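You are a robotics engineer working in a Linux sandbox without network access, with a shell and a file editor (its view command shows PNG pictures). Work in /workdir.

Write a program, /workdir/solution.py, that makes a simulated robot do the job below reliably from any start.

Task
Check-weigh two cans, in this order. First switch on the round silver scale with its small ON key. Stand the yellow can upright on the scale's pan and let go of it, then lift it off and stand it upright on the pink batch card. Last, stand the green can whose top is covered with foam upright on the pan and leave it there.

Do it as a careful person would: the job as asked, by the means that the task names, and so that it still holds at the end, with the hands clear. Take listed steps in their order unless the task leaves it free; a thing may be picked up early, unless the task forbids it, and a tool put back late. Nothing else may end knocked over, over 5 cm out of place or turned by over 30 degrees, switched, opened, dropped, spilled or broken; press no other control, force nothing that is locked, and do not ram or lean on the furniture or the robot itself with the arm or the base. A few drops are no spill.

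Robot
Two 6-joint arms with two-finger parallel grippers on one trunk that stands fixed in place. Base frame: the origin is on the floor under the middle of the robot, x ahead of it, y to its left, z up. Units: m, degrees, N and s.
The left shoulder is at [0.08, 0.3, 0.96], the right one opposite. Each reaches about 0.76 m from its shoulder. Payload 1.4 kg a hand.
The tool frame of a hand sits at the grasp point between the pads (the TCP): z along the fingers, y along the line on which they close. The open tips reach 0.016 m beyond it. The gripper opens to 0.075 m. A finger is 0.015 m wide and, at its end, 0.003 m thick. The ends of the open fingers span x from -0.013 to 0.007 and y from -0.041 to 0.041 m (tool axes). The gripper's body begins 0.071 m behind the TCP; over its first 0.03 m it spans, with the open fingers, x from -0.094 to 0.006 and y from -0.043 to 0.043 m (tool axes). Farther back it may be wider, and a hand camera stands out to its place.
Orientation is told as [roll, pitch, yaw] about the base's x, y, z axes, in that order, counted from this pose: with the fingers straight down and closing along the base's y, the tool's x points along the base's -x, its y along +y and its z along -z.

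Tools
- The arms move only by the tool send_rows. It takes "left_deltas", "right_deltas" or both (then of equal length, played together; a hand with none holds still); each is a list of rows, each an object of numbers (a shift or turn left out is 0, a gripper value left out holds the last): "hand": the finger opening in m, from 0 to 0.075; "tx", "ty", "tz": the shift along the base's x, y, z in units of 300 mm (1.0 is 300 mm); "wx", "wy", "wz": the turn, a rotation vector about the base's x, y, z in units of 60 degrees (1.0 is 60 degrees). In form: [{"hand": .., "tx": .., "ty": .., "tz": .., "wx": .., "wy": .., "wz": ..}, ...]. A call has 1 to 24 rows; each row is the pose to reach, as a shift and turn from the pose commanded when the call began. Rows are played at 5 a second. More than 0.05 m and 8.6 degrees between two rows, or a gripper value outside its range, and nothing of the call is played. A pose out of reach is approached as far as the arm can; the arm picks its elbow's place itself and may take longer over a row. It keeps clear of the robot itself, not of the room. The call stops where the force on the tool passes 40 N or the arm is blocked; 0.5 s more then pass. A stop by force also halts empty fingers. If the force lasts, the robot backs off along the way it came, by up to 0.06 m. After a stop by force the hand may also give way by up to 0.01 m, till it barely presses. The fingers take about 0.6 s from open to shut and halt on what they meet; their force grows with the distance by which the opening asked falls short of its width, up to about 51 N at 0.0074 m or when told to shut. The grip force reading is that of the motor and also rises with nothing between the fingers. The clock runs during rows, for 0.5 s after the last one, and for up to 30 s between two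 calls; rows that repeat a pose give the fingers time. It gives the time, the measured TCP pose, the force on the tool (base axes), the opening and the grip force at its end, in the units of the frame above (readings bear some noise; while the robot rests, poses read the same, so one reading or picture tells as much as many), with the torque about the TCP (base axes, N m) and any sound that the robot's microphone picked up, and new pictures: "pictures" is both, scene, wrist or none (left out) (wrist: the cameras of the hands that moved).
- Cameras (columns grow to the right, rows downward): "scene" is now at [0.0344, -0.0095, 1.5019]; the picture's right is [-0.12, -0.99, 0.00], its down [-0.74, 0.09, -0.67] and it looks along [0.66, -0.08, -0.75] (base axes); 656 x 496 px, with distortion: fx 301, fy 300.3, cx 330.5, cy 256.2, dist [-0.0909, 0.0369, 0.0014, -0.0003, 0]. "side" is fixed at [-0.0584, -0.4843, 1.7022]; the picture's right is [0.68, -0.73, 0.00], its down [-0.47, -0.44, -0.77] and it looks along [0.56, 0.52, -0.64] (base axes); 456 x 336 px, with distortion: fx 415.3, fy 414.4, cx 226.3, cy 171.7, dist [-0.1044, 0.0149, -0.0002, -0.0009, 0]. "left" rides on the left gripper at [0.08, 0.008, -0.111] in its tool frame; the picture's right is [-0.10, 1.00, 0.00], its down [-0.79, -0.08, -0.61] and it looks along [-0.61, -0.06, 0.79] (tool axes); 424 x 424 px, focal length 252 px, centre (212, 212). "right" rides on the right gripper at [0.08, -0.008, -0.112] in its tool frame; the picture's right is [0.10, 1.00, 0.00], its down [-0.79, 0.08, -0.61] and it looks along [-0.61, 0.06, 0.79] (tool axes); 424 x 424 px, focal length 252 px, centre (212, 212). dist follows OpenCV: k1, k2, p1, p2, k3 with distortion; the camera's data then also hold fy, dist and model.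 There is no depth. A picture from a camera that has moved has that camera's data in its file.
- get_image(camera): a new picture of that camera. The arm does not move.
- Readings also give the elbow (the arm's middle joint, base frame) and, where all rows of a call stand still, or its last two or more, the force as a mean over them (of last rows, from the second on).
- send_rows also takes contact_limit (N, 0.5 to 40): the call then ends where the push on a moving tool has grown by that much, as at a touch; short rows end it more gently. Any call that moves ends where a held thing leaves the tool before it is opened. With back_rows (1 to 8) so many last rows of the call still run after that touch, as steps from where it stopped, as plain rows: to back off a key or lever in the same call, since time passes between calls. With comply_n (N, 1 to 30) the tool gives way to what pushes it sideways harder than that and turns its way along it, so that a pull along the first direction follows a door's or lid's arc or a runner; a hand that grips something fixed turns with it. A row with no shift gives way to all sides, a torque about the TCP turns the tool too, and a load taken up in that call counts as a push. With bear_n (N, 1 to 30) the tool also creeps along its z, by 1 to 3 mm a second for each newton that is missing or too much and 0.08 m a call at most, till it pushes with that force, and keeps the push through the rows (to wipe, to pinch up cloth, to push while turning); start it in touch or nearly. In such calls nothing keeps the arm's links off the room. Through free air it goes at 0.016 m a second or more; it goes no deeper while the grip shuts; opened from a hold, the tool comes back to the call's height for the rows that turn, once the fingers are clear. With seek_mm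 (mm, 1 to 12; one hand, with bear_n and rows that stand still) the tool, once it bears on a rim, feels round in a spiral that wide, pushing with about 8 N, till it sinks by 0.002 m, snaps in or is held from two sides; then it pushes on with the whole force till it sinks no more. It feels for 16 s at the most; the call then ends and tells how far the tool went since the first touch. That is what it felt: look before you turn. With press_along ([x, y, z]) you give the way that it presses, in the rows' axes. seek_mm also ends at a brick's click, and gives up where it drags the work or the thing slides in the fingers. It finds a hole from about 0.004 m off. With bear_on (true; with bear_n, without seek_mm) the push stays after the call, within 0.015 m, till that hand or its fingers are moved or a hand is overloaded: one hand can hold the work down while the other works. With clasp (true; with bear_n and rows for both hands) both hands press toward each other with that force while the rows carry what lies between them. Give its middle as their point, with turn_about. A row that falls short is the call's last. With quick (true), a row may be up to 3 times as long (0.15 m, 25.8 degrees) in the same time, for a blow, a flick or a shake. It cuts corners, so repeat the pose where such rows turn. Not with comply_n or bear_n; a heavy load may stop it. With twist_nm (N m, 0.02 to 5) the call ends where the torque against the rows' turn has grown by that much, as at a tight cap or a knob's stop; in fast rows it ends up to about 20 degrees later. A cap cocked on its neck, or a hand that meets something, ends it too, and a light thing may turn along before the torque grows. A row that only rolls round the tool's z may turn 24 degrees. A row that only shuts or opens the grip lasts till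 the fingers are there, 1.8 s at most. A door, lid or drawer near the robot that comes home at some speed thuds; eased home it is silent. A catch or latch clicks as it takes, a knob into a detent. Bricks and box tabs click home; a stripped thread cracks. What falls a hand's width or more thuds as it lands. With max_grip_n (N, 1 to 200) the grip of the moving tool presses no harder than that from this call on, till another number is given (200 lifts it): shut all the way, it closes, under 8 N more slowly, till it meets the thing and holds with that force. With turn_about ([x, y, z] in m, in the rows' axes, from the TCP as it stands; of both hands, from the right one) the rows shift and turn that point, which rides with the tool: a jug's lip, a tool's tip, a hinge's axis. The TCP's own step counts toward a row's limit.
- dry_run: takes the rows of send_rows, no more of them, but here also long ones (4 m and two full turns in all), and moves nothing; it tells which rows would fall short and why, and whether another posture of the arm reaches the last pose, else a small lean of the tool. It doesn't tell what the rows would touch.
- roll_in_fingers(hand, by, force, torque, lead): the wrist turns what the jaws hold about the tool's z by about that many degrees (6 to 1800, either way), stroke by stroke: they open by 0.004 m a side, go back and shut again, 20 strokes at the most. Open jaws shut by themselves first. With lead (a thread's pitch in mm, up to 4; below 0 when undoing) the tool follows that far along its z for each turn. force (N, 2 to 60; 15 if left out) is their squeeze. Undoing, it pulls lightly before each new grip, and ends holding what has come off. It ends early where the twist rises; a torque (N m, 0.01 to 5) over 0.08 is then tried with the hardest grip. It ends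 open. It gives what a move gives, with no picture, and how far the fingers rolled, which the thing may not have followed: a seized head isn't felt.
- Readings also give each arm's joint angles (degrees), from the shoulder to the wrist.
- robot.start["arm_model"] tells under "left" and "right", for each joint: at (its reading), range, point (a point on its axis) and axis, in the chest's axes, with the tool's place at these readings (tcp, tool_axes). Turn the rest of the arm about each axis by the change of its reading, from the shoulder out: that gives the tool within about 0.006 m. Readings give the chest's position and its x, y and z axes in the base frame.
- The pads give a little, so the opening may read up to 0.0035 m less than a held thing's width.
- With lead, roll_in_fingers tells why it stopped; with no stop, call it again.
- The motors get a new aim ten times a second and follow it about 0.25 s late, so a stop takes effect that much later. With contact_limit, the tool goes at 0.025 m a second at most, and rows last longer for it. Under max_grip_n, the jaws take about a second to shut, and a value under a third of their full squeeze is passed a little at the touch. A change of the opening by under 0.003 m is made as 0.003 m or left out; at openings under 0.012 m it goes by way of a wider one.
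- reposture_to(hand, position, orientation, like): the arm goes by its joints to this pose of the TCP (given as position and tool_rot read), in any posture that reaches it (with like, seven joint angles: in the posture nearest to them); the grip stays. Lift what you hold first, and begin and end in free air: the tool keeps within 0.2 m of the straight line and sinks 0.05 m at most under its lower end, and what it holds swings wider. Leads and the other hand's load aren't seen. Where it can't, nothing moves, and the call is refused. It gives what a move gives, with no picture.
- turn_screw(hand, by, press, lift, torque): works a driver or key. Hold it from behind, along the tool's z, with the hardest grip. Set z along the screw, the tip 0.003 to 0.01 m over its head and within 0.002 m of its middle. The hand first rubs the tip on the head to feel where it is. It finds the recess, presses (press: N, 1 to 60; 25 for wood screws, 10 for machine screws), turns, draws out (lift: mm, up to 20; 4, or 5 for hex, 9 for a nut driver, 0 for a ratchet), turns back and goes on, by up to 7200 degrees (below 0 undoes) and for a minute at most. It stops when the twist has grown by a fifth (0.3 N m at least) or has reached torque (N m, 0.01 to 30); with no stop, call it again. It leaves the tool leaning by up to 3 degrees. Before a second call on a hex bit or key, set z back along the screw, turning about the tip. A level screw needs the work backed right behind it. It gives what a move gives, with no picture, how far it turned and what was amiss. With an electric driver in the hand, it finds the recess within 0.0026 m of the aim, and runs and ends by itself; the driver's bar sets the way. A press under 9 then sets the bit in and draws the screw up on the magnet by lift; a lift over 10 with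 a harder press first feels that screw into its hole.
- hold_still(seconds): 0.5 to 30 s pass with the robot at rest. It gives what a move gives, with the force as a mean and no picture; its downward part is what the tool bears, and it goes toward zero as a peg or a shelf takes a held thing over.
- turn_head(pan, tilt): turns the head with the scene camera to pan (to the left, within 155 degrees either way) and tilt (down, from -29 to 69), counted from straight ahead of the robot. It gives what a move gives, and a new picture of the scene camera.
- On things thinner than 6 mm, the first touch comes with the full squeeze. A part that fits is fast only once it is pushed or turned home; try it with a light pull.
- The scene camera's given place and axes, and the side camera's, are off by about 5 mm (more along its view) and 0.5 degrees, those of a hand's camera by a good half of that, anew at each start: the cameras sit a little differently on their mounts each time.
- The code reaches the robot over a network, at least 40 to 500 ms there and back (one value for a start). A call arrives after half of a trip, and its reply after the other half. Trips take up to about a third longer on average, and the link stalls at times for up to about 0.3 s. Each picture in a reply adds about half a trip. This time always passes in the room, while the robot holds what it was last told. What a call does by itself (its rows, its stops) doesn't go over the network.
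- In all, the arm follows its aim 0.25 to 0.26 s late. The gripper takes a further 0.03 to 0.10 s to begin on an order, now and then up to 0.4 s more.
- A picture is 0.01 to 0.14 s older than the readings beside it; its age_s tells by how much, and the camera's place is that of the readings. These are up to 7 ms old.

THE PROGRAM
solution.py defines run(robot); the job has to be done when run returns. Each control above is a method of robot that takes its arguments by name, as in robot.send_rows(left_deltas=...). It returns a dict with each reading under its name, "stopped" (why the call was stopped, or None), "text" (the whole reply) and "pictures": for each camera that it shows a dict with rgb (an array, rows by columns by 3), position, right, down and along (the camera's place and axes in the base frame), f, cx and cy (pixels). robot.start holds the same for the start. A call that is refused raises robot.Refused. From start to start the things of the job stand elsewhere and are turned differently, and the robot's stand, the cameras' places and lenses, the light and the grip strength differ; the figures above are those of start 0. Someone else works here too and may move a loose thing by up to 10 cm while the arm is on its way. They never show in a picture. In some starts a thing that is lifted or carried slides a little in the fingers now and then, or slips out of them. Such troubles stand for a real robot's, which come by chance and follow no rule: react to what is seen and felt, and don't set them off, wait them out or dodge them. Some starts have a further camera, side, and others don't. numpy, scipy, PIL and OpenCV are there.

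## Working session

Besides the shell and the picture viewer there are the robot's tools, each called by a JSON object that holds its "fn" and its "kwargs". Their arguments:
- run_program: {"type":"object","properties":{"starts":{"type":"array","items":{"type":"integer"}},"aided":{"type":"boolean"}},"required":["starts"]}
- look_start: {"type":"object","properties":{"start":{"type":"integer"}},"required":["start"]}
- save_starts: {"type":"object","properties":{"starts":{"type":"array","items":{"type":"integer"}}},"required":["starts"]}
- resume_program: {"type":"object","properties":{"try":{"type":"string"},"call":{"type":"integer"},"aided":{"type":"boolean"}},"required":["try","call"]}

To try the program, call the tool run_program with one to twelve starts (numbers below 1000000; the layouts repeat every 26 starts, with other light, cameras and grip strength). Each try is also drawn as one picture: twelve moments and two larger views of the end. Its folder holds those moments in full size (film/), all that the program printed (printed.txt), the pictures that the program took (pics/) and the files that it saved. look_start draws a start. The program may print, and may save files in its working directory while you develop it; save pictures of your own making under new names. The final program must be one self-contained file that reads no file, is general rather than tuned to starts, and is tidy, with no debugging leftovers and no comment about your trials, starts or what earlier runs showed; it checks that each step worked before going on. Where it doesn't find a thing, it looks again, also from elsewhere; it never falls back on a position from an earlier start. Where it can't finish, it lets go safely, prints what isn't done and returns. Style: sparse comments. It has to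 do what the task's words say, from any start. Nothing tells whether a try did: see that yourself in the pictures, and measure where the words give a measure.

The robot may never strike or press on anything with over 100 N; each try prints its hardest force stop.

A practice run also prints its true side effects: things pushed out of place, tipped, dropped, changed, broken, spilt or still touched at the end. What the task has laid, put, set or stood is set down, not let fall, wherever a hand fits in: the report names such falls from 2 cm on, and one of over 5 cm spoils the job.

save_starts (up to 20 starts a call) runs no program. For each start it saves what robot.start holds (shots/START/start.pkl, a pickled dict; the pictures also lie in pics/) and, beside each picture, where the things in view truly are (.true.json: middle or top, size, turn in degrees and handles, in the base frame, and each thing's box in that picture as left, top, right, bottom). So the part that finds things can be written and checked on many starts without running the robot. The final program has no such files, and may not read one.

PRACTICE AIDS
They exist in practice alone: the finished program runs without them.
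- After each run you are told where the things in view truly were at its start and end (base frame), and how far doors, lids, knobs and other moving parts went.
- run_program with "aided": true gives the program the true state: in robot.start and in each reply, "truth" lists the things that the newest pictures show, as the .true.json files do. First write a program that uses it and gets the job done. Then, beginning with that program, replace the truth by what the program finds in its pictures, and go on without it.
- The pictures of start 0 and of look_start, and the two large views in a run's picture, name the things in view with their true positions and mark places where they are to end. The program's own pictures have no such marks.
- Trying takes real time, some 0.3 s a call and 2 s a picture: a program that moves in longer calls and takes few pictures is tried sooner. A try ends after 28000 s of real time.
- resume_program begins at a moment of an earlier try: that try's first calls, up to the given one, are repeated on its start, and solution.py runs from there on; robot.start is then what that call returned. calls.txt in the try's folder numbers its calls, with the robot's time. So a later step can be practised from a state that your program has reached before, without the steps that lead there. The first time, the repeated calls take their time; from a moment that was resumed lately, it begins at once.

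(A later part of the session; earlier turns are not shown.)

```bash
cd /workdir; mkdir -p dev; cat > dev/lay.py <<'E'
import pickle, json, glob, numpy as np, cv2, os
for s in range(40):
    d=pickle.load(open(f'shots/{s}/start.pkl','rb'))
    T={}
    for f in glob.glob(f'shots/{s}/pics/*.true.json'):
        for t in json.load(open(f))['things']:
            p=t.get('centre',t.get('top'))
            T.setdefault(t['name'],{})[tuple(p)]=t
    def g(n): return list(T.get(n,{None:0}).keys())[0]
    print(s,'side' in d['pictures'], d['head pan, tilt'], 'L',d['left_position'],'R',d['right_position'], d['chest position'])
    print('   key',g('scale power key'),'pan',g('scale pan'),[ (t['size'],t['yaw']) for t in T['scale pan'].values()],'Y',g('pilsner can'),'F',g('foamy dark ale can'),'card',g('batch card'), [ (t['size'],t['yaw']) for t in T['batch card'].values()])
    print('   others',sorted([k[:2] for k in T.get('dark ale can',{})],key=lambda p:abs(p[1])), set(T)-{'scale power key','scale pan','pilsner can','foamy dark ale can','batch card','dark ale can','can tab'}, [t['size'] for t in T['pilsner can'].values()])
E
python3 dev/lay.py
python3 - <<'E'
import cv2, numpy as np
for k in range(0,26,6):
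    ims=[]
    for s in range(k,k+6):
        im=cv2.imread(f'/workdir/shots/{s}/pics/000_scene.png'); im=cv2.resize(im,(656,496)); cv2.putText(im,str(s),(5,25),0,0.9,(0,0,255),2); ims.append(im)
    cv2.imwrite(f'/workdir/dev/m{k}.png',np.vstack([np.hstack(ims[:3]),np.hstack(ims[3:])]))
E
```

```text
0 True [-6.7, 48.3] L [0.3065, 0.2989, 1.0332] R [0.2372, -0.4625, 1.0342] [0.0001, -0.0, 0.96]
   key (0.576, -0.295, 0.924) pan (0.552, -0.213, 0.934) [([0.084, 0.084], -90.0)] Y (0.398, 0.083, 0.978) F (0.541, 0.199, 0.978) card (0.546, 0.028, 0.901) [([0.127, 0.076, 0.002], -127.0)]
   others [(0.386, -0.329), (0.398, -0.4), (0.4, -0.479), (0.401, -0.556), (0.4, -0.623)] set() [[0.066, 0.066, 0.157]]
1 True [10.8, 45.5] L [0.3057, 0.2999, 1.033] R [0.2365, -0.4639, 1.0346] [-0.0, 0.0002, 0.9601]
   key (0.576, -0.295, 0.924) pan (0.552, -0.213, 0.934) [([0.084, 0.084], -90.0)] Y (0.432, -0.015, 0.978) F (0.544, 0.261, 0.978) card (0.595, 0.066, 0.901) [([0.127, 0.076, 0.002], -89.0)]
   others [(0.392, -0.259), (0.386, -0.329), (0.398, -0.4), (0.4, -0.479), (0.401, -0.556), (0.4, -0.623)] set() [[0.066, 0.066, 0.157]]
2 True [13.3, 37.9] L [0.3198, 0.3022, 1.0328] R [0.2373, -0.4616, 1.0337] [0.0, 0.0001, 0.96]
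   key None pan (0.652, -0.063, 0.934) [([0.084, 0.084], -90.0)] Y (0.504, 0.125, 0.978) F (0.486, 0.336, 0.978) card (0.645, 0.165, 0.901) [([0.127, 0.076, 0.002], -87.0)]
   others [(0.5, -0.329), (0.501, -0.406), (0.5, -0.473), (0.501, -0.539), (0.501, -0.606)] {'near outfeed clamp knob'} [[0.066, 0.066, 0.157]]
3 True [-33.1, 39.4] L [0.306, 0.3009, 1.0331] R [0.2369, -0.4638, 1.0346] [-0.0, 0.0, 0.9599]
   key None pan (0.552, -0.413, 0.934) [([0.084, 0.084], -90.0)] Y (0.406, -0.145, 0.978) F (0.589, -0.124, 0.978) card (0.563, -0.255, 0.901) [([0.127, 0.076, 0.002], -4.0)]
   others [(0.392, -0.459), (0.386, -0.529), (0.398, -0.6), (0.4, -0.679), (0.401, -0.756), (0.4, -0.823)] {'digital scale', 'red stop button'} [[0.066, 0.066, 0.157]]
4 True [-8.7, 56.2] L [0.3063, 0.3022, 1.0329] R [0.2368, -0.4628, 1.0345] [-0.0001, 0.0, 0.96]
   key (0.576, -0.295, 0.924) pan (0.552, -0.213, 0.934) [([0.084, 0.084], -90.0)] Y (0.395, 0.086, 0.978) F (0.593, 0.094, 0.978) card (0.597, -0.04, 0.901) [([0.127, 0.076, 0.002], 0.0)]
   others [(0.386, -0.329), (0.398, -0.4), (0.4, -0.479), (0.401, -0.556), (0.4, -0.623)] set() [[0.066, 0.066, 0.157]]
5 True [2.8, 41.3] L [0.3987, 0.3001, 0.8858] R [0.3069, -0.3001, 0.8844] [-0.0002, -0.0001, 0.9601]
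   key (0.676, -0.245, 0.924) pan (0.652, -0.163, 0.934) [([0.084, 0.084], -90.0)] Y (0.545, 0.065, 0.978) F (0.659, 0.231, 0.978) card (0.685, 0.079, 0.901) [([0.127, 0.076, 0.002], -84.0)]
   others [(0.492, -0.209), (0.486, -0.279), (0.498, -0.35), (0.5, -0.429), (0.501, -0.506)] set() [[0.066, 0.066, 0.157]]
6 True [0.8, 39.2] L [0.398, 0.2979, 0.8858] R [0.3005, -0.2462, 0.8845] [-0.0001, -0.0001, 0.9599]
   key (0.676, -0.195, 0.924) pan (0.652, -0.113, 0.934) [([0.084, 0.084], -90.0)] Y (0.538, 0.19, 0.978) F (0.645, 0.217, 0.978) card (0.697, 0.06, 0.901) [([0.127, 0.076, 0.002], 0.0)]
   others [(0.492, -0.159), (0.486, -0.229), (0.498, -0.3), (0.5, -0.379), (0.501, -0.456)] set() [[0.066, 0.066, 0.157]]
7 True [6.7, 52.8] L [0.3054, 0.3026, 1.0327] R [0.2367, -0.4627, 1.0341] [0.0, -0.0, 0.9599]
   key (0.576, -0.295, 0.924) pan (0.552, -0.213, 0.934) [([0.084, 0.084], -90.0)] Y (0.378, 0.121, 0.978) F (0.585, 0.169, 0.978) card (0.585, -0.027, 0.901) [([0.127, 0.076, 0.002], -77.0)]
   others [(0.386, -0.329), (0.398, -0.4), (0.4, -0.479), (0.401, -0.556), (0.4, -0.623)] set() [[0.066, 0.066, 0.157]]
8 True [4.7, 59.0] L [0.3056, 0.2998, 1.0333] R [0.2365, -0.4635, 1.0347] [0.0001, -0.0001, 0.9599]
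   key (0.576, -0.295, 0.924) pan (0.552, -0.213, 0.934) [([0.084, 0.084], -90.0)] Y (0.43, 0.045, 0.978) F (0.479, 0.205, 0.978) card (0.582, -0.01, 0.901) [([0.127, 0.076, 0.002], -74.0)]
   others [(0.392, -0.259), (0.386, -0.329), (0.398, -0.4), (0.4, -0.479), (0.401, -0.556), (0.4, -0.623)] set() [[0.066, 0.066, 0.157]]
9 True [11.8, 43.5] L [0.3064, 0.3021, 0.8852] R [0.3067, -0.3005, 0.8842] [0.0, 0.0002, 0.9601]
   key (0.676, -0.245, 0.924) pan (0.652, -0.163, 0.934) [([0.084, 0.084], -90.0)] Y (0.56, 0.055, 0.978) F (0.564, 0.311, 0.978) card (0.707, 0.018, 0.901) [([0.127, 0.076, 0.002], -94.0)]
   others [(0.492, -0.209), (0.486, -0.279), (0.498, -0.35), (0.5, -0.429), (0.501, -0.506), (0.5, -0.573)] set() [[0.066, 0.066, 0.157]]
10 True [8.4, 53.3] L [0.3064, 0.3025, 1.0336] R [0.2369, -0.4625, 1.0344] [0.0001, 0.0001, 0.96]
   key (0.576, -0.295, 0.924) pan (0.552, -0.213, 0.934) [([0.084, 0.084], -90.0)] Y (0.59, 0.11, 0.978) F (0.44, 0.138, 0.978) card (0.573, -0.027, 0.901) [([0.127, 0.076, 0.002], -22.0)]
   others [(0.386, -0.329), (0.398, -0.4), (0.4, -0.479), (0.401, -0.556), (0.4, -0.623)] set() [[0.066, 0.066, 0.157]]
11 True [8.4, 46.2] L [0.3056, 0.3026, 1.0334] R [0.2365, -0.4631, 1.0349] [0.0, -0.0001, 0.9599]
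   key (0.576, -0.295, 0.924) pan (0.552, -0.213, 0.934) [([0.084, 0.084], -90.0)] Y (0.593, 0.065, 0.978) F (0.435, 0.15, 0.978) card (0.597, -0.04, 0.901) [([0.127, 0.076, 0.002], 0.0)]
   others [(0.392, -0.259), (0.386, -0.329), (0.398, -0.4), (0.4, -0.479), (0.401, -0.556), (0.4, -0.623)] set() [[0.066, 0.066, 0.157]]
12 True [-1.0, 57.7] L [0.3056, 0.2997, 1.0327] R [0.2372, -0.4631, 1.0346] [-0.0001, -0.0001, 0.9599]
   key (0.576, -0.295, 0.924) pan (0.552, -0.213, 0.934) [([0.084, 0.084], -90.0)] Y (0.402, 0.104, 0.978) F (0.512, 0.171, 0.978) card (0.592, 0.006, 0.901) [([0.127, 0.076, 0.002], -92.0)]
   others [(0.386, -0.329), (0.398, -0.4), (0.4, -0.479), (0.401, -0.556), (0.4, -0.623)] set() [[0.066, 0.066, 0.157]]
13 True [-4.7, 57.0] L [0.3064, 0.3021, 1.033] R [0.2365, -0.4623, 1.0345] [-0.0001, -0.0001, 0.9599]
   key (0.576, -0.295, 0.924) pan (0.552, -0.213, 0.934) [([0.084, 0.084], -90.0)] Y (0.418, 0.021, 0.978) F (0.553, 0.142, 0.978) card (0.587, -0.006, 0.901) [([0.127, 0.076, 0.002], 68.0)]
   others [(0.386, -0.329), (0.398, -0.4), (0.4, -0.479), (0.401, -0.556), (0.4, -0.623)] set() [[0.066, 0.066, 0.157]]
14 True [0.7, 44.1] L [0.3057, 0.3024, 1.0332] R [0.237, -0.4634, 1.0348] [-0.0, -0.0, 0.96]
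   key (0.576, -0.295, 0.924) pan (0.552, -0.213, 0.934) [([0.084, 0.084], -90.0)] Y (0.402, 0.108, 0.978) F (0.571, 0.174, 0.978) card (0.597, -0.04, 0.901) [([0.127, 0.076, 0.002], 0.0)]
   others [(0.386, -0.329), (0.398, -0.4), (0.4, -0.479), (0.401, -0.556), (0.4, -0.623)] set() [[0.066, 0.066, 0.157]]
15 True [5.2, 40.4] L [0.3118, 0.3005, 1.0345] R [0.2375, -0.4626, 1.0346] [-0.0, -0.0, 0.96]
   key (0.576, -0.295, 0.924) pan (0.552, -0.213, 0.934) [([0.084, 0.084], -90.0)] Y (0.477, 0.006, 0.978) F (0.586, 0.151, 0.978) card (0.597, -0.04, 0.901) [([0.127, 0.076, 0.002], 0.0)]
   others [(0.386, -0.329), (0.398, -0.4), (0.4, -0.479), (0.401, -0.556), (0.4, -0.623)] set() [[0.066, 0.066, 0.157]]
16 True [9.2, 47.4] L [0.3981, 0.3031, 0.8841] R [0.3002, -0.246, 0.8842] [0.0, 0.0002, 0.9601]
   key None pan (0.652, -0.113, 0.934) [([0.084, 0.084], -90.0)] Y (0.518, 0.111, 0.978) F (0.623, 0.216, 0.978) card (0.666, 0.098, 0.901) [([0.127, 0.076, 0.002], -25.0)]
   others [(0.492, -0.159), (0.486, -0.229), (0.498, -0.3), (0.5, -0.379), (0.501, -0.456), (0.5, -0.523)] set() [[0.066, 0.066, 0.157]]
17 True [7.1, 45.3] L [0.3055, 0.2975, 1.0329] R [0.238, -0.4615, 1.0344] [-0.0001, -0.0002, 0.9601]
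   key (0.576, -0.295, 0.924) pan (0.552, -0.213, 0.934) [([0.084, 0.084], -90.0)] Y (0.385, 0.131, 0.978) F (0.419, 0.234, 0.978) card (0.592, 0.027, 0.901) [([0.127, 0.076, 0.002], 95.0)]
   others [(0.386, -0.329), (0.398, -0.4), (0.4, -0.479), (0.401, -0.556), (0.4, -0.623)] set() [[0.066, 0.066, 0.157]]
18 True [4.2, 42.0] L [0.398, 0.3001, 0.8847] R [0.2998, -0.2428, 0.884] [-0.0002, -0.0002, 0.9599]
   key None pan (0.652, -0.113, 0.934) [([0.084, 0.084], -90.0)] Y (0.568, 0.13, 0.978) F (0.605, 0.326, 0.978) card (0.687, 0.08, 0.901) [([0.127, 0.076, 0.002], 92.0)]
   others [(0.492, -0.159), (0.486, -0.229), (0.498, -0.3), (0.5, -0.379), (0.501, -0.456), (0.5, -0.523)] set() [[0.066, 0.066, 0.157]]
19 True [-0.1, 55.0] L [0.3059, 0.3001, 1.0329] R [0.2369, -0.4624, 1.0345] [0.0, 0.0, 0.96]
   key (0.576, -0.295, 0.924) pan (0.552, -0.213, 0.934) [([0.084, 0.084], -90.0)] Y (0.47, -0.015, 0.978) F (0.395, 0.09, 0.978) card (0.583, 0.035, 0.901) [([0.127, 0.076, 0.002], 74.0)]
   others [(0.386, -0.329), (0.398, -0.4), (0.4, -0.479), (0.401, -0.556), (0.4, -0.623)] set() [[0.066, 0.066, 0.157]]
20 True [6.4, 49.4] L [0.3065, 0.3022, 0.8841] R [0.2993, -0.2462, 0.884] [0.0003, -0.0001, 0.9599]
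   key (0.676, -0.195, 0.924) pan (0.652, -0.113, 0.934) [([0.084, 0.084], -90.0)] Y (0.672, 0.188, 0.978) F (0.505, 0.321, 0.978) card (0.697, 0.06, 0.901) [([0.127, 0.076, 0.002], 0.0)]
   others [(0.492, -0.159), (0.486, -0.229), (0.498, -0.3), (0.5, -0.379), (0.501, -0.456), (0.5, -0.523)] set() [[0.066, 0.066, 0.157]]
21 True [19.8, 44.6] L [0.3979, 0.2998, 0.8853] R [0.2995, -0.243, 0.884] [0.0001, -0.0001, 0.96]
   key None pan (0.652, -0.113, 0.934) [([0.084, 0.084], -90.0)] Y (0.578, 0.166, 0.978) F (0.585, 0.269, 0.978) card (0.697, 0.06, 0.901) [([0.127, 0.076, 0.002], 0.0)]
   others [(0.492, -0.159), (0.486, -0.229), (0.498, -0.3), (0.5, -0.379), (0.501, -0.456), (0.5, -0.523)] set() [[0.066, 0.066, 0.157]]
22 True [-2.2, 52.4] L [0.3058, 0.2997, 0.8852] R [0.3058, -0.301, 0.8846] [0.0002, -0.0001, 0.9601]
   key (0.676, -0.245, 0.924) pan (0.652, -0.163, 0.934) [([0.084, 0.084], -90.0)] Y (0.494, 0.09, 0.978) F (0.489, 0.219, 0.978) card (0.689, 0.123, 0.901) [([0.127, 0.076, 0.002], 84.0)]
   others [(0.492, -0.209), (0.486, -0.279), (0.498, -0.35), (0.5, -0.429), (0.501, -0.506)] set() [[0.066, 0.066, 0.157]]
23 True [-1.0, 42.0] L [0.3963, 0.2995, 0.8852] R [0.3066, -0.3006, 0.8842] [-0.0, -0.0001, 0.96]
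   key (0.676, -0.245, 0.924) pan (0.652, -0.163, 0.934) [([0.084, 0.084], -90.0)] Y (0.531, 0.05, 0.978) F (0.626, 0.228, 0.978) card (0.697, 0.01, 0.901) [([0.127, 0.076, 0.002], 0.0)]
   others [(0.492, -0.209), (0.486, -0.279), (0.498, -0.35), (0.5, -0.429), (0.501, -0.506)] set() [[0.066, 0.066, 0.157]]
24 True [-4.7, 48.6] L [0.3044, 0.3008, 1.033] R [0.237, -0.4629, 1.0346] [-0.0001, -0.0001, 0.9603]
   key (0.576, -0.295, 0.924) pan (0.552, -0.213, 0.934) [([0.084, 0.084], -90.0)] Y (0.487, 0.085, 0.978) F (0.389, 0.218, 0.978) card (0.599, 0.06, 0.901) [([0.127, 0.076, 0.002], 102.0)]
   others [(0.386, -0.329), (0.398, -0.4), (0.4, -0.479), (0.401, -0.556), (0.4, -0.623)] set() [[0.066, 0.066, 0.157]]
25 True [17.0, 38.5] L [0.3068, 0.2981, 0.8855] R [0.2962, -0.245, 0.8844] [0.0001, 0.0001, 0.96]
   key None pan (0.652, -0.113, 0.934) [([0.084, 0.084], -90.0)] Y (0.641, 0.173, 0.978) F (0.513, 0.315, 0.978) card (0.697, 0.06, 0.901) [([0.127, 0.076, 0.002], 0.0)]
   others [(0.492, -0.159), (0.486, -0.229), (0.498, -0.3), (0.5, -0.379), (0.501, -0.456), (0.5, -0.523)] set() [[0.066, 0.066, 0.157]]
26 True [6.7, 46.1] L [0.3066, 0.3004, 1.0331] R [0.2384, -0.4614, 1.0343] [0.0001, -0.0001, 0.9601]
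   key (0.576, -0.295, 0.924) pan (0.552, -0.213, 0.934) [([0.084, 0.084], -90.0)] Y (0.398, 0.083, 0.978) F (0.541, 0.199, 0.978) card (0.546, 0.028, 0.901) [([0.127, 0.076, 0.002], -127.0)]
   others [(0.386, -0.329), (0.398, -0.4), (0.4, -0.479), (0.401, -0.556), (0.4, -0.623)] set() [[0.066, 0.066, 0.157]]
27 True [-1.5, 49.3] L [0.3051, 0.2985, 1.033] R [0.2389, -0.4617, 1.0342] [0.0, -0.0, 0.9601]
   key (0.576, -0.295, 0.924) pan (0.552, -0.213, 0.934) [([0.084, 0.084], -90.0)] Y (0.432, -0.015, 0.978) F (0.544, 0.261, 0.978) card (0.595, 0.066, 0.901) [([0.127, 0.076, 0.002], -89.0)]
   others [(0.392, -0.259), (0.386, -0.329), (0.398, -0.4), (0.4, -0.479), (0.401, -0.556), (0.4, -0.623)] set() [[0.066, 0.066, 0.157]]
28 True [13.0, 46.1] L [0.3199, 0.2978, 1.0322] R [0.237, -0.4622, 1.0342] [-0.0001, -0.0, 0.96]
   key (0.676, -0.145, 0.924) pan (0.652, -0.063, 0.934) [([0.084, 0.084], -90.0)] Y (0.504, 0.125, 0.978) F (0.486, 0.336, 0.978) card (0.645, 0.165, 0.901) [([0.127, 0.076, 0.002], -87.0)]
   others [(0.5, -0.329), (0.501, -0.406), (0.5, -0.473), (0.501, -0.539), (0.501, -0.606)] {'near outfeed clamp knob'} [[0.066, 0.066, 0.157]]
29 True [-25.0, 50.3] L [0.306, 0.2984, 1.033] R [0.2368, -0.464, 1.0347] [0.0001, -0.0, 0.9601]
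   key (0.576, -0.495, 0.924) pan (0.552, -0.413, 0.934) [([0.084, 0.084], -90.0)] Y (0.406, -0.145, 0.978) F (0.589, -0.124, 0.978) card (0.563, -0.255, 0.901) [([0.127, 0.076, 0.002], -4.0)]
   others [(0.392, -0.459), (0.386, -0.529), (0.398, -0.6), (0.4, -0.679), (0.401, -0.756)] {'digital scale'} [[0.066, 0.066, 0.157]]
30 True [-9.8, 43.4] L [0.3062, 0.303, 1.0328] R [0.2364, -0.4629, 1.0342] [-0.0001, -0.0001, 0.9599]
   key (0.576, -0.295, 0.924) pan (0.552, -0.213, 0.934) [([0.084, 0.084], -90.0)] Y (0.395, 0.086, 0.978) F (0.593, 0.094, 0.978) card (0.597, -0.04, 0.901) [([0.127, 0.076, 0.002], 0.0)]
   others [(0.386, -0.329), (0.398, -0.4), (0.4, -0.479), (0.401, -0.556), (0.4, -0.623)] set() [[0.066, 0.066, 0.157]]
31 True [6.7, 46.6] L [0.3989, 0.3007, 0.8855] R [0.3068, -0.3024, 0.8847] [-0.0, -0.0001, 0.96]
   key (0.676, -0.245, 0.924) pan (0.652, -0.163, 0.934) [([0.084, 0.084], -90.0)] Y (0.545, 0.065, 0.978) F (0.659, 0.231, 0.978) card (0.685, 0.079, 0.901) [([0.127, 0.076, 0.002], -84.0)]
   others [(0.492, -0.209), (0.486, -0.279), (0.498, -0.35), (0.5, -0.429), (0.501, -0.506)] set() [[0.066, 0.066, 0.157]]
32 True [-5.9, 41.4] L [0.3978, 0.2995, 0.8848] R [0.2999, -0.2428, 0.884] [-0.0002, 0.0001, 0.96]
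   key (0.676, -0.195, 0.924) pan (0.652, -0.113, 0.934) [([0.084, 0.084], -90.0)] Y (0.538, 0.19, 0.978) F (0.645, 0.217, 0.978) card (0.697, 0.06, 0.901) [([0.127, 0.076, 0.002], 0.0)]
   others [(0.492, -0.159), (0.486, -0.229), (0.498, -0.3), (0.5, -0.379), (0.501, -0.456)] set() [[0.066, 0.066, 0.157]]
33 True [-9.1, 51.3] L [0.3055, 0.3025, 1.0322] R [0.2366, -0.4621, 1.0341] [-0.0, 0.0, 0.9601]
   key (0.576, -0.295, 0.924) pan (0.552, -0.213, 0.934) [([0.084, 0.084], -90.0)] Y (0.378, 0.121, 0.978) F (0.585, 0.169, 0.978) card (0.585, -0.027, 0.901) [([0.127, 0.076, 0.002], -77.0)]
   others [(0.386, -0.329), (0.398, -0.4), (0.4, -0.479), (0.401, -0.556), (0.4, -0.623)] set() [[0.066, 0.066, 0.157]]
34 True [-2.0, 53.2] L [0.3058, 0.3023, 1.0329] R [0.2369, -0.4632, 1.0348] [-0.0, 0.0001, 0.9599]
   key (0.576, -0.295, 0.924) pan (0.552, -0.213, 0.934) [([0.084, 0.084], -90.0)] Y (0.43, 0.045, 0.978) F (0.479, 0.205, 0.978) card (0.582, -0.01, 0.901) [([0.127, 0.076, 0.002], -74.0)]
   others [(0.386, -0.329), (0.398, -0.4), (0.4, -0.479), (0.401, -0.556), (0.4, -0.623)] set() [[0.066, 0.066, 0.157]]
35 True [8.4, 40.9] L [0.306, 0.2983, 0.8846] R [0.3067, -0.3004, 0.8843] [0.0, -0.0001, 0.9601]
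   key None pan (0.652, -0.163, 0.934) [([0.084, 0.084], -90.0)] Y (0.56, 0.055, 0.978) F (0.564, 0.311, 0.978) card (0.707, 0.018, 0.901) [([0.127, 0.076, 0.002], -94.0)]
   others [(0.492, -0.209), (0.486, -0.279), (0.498, -0.35), (0.5, -0.429), (0.501, -0.506), (0.5, -0.573)] {'digital scale'} [[0.066, 0.066, 0.157]]
36 True [0.5, 39.0] L [0.3065, 0.3024, 1.0334] R [0.2375, -0.4614, 1.0342] [0.0, -0.0001, 0.96]
   key (0.576, -0.295, 0.924) pan (0.552, -0.213, 0.934) [([0.084, 0.084], -90.0)] Y (0.59, 0.11, 0.978) F (0.44, 0.138, 0.978) card (0.573, -0.027, 0.901) [([0.127, 0.076, 0.002], -22.0)]
   others [(0.386, -0.329), (0.398, -0.4), (0.4, -0.479), (0.401, -0.556), (0.4, -0.623)] set() [[0.066, 0.066, 0.157]]
37 True [-7.2, 49.4] L [0.3059, 0.3005, 1.0332] R [0.2364, -0.4635, 1.0348] [-0.0, 0.0001, 0.9599]
   key (0.576, -0.295, 0.924) pan (0.552, -0.213, 0.934) [([0.084, 0.084], -90.0)] Y (0.593, 0.065, 0.978) F (0.435, 0.15, 0.978) card (0.597, -0.04, 0.901) [([0.127, 0.076, 0.002], 0.0)]
   others [(0.386, -0.329), (0.398, -0.4), (0.4, -0.479), (0.401, -0.556), (0.4, -0.623)] set() [[0.066, 0.066, 0.157]]
38 True [-6.8, 58.8] L [0.3055, 0.2983, 1.0327] R [0.2366, -0.4638, 1.0345] [0.0002, 0.0, 0.9601]
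   key (0.576, -0.295, 0.924) pan (0.552, -0.213, 0.934) [([0.084, 0.084], -90.0)] Y (0.402, 0.104, 0.978) F (0.512, 0.171, 0.978) card (0.592, 0.006, 0.901) [([0.127, 0.076, 0.002], -92.0)]
   others [(0.386, -0.329), (0.398, -0.4), (0.4, -0.479), (0.401, -0.556), (0.4, -0.623)] set() [[0.066, 0.066, 0.157]]
39 True [-6.2, 49.1] L [0.3065, 0.3001, 1.0328] R [0.2373, -0.461, 1.0338] [0.0001, 0.0, 0.96]
   key (0.576, -0.295, 0.924) pan (0.552, -0.213, 0.934) [([0.084, 0.084], -90.0)] Y (0.418, 0.021, 0.978) F (0.553, 0.142, 0.978) card (0.587, -0.006, 0.901) [([0.127, 0.076, 0.002], 68.0)]
   others [(0.386, -0.329), (0.398, -0.4), (0.4, -0.479), (0.401, -0.556), (0.4, -0.623)] set() [[0.066, 0.066, 0.157]]
```

View /workdir/dev/m0.png

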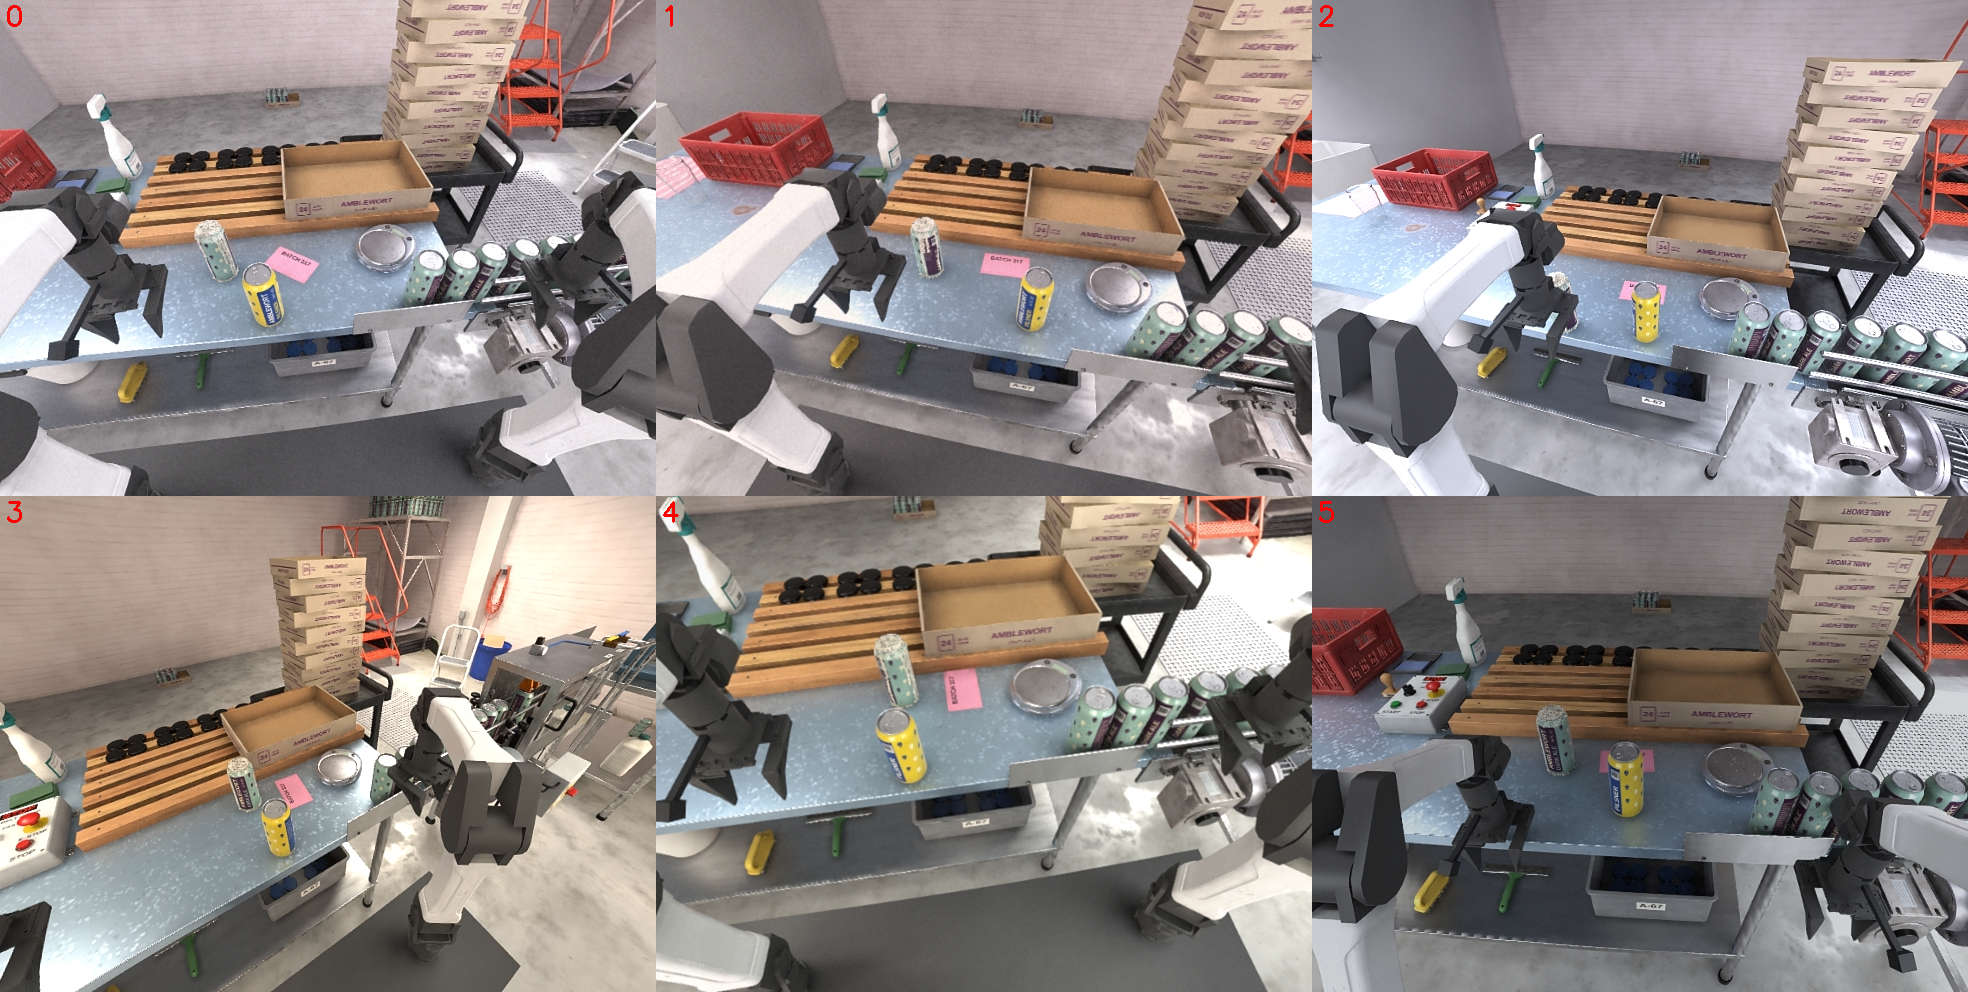

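```bash
cd /workdir; python3 - <<'E'
import cv2, numpy as np, json, pickle
def proj(p,c):
    v=np.array(p)-c['position']; x=v@c['right']/(v@c['along']); y=v@c['down']/(v@c['along'])
    d=c.get('dist',np.zeros(5)); r=x*x+y*y; k=1+d[0]*r+d[1]*r*r
    return c['f']*(x*k+2*d[2]*x*y+d[3]*(r+2*x*x))+c['cx'], c.get('fy',c['f'])*(y*k+d[2]*(r+2*y*y)+2*d[3]*x*y)+c['cy']
for cam in ['scene','side']:
  ims=[]
  for s in range(24):
    d=pickle.load(open(f'shots/{s}/start.pkl','rb'))
    T=json.load(open(f'shots/{s}/pics/000_scene.true.json'))['things']
    p=[t['top'] for t in T if t['name']=='scale pan'][0]
    c=d['pictures'][cam]; u,v=proj(p,c)
    im=cv2.getRectSubPix(c['rgb'],(90,90),(u,v)); im=cv2.resize(im,(315,315),interpolation=cv2.INTER_CUBIC)[:,:,::-1].copy()
    cv2.putText(im,str(s),(5,25),0,0.9,(0,0,255),2); ims.append(im)
  cv2.imwrite(f'dev/sc_{cam}.png',np.vstack([np.hstack(ims[i:i+6]) for i in range(0,24,6)]))
E
```

```text
(no output)
```

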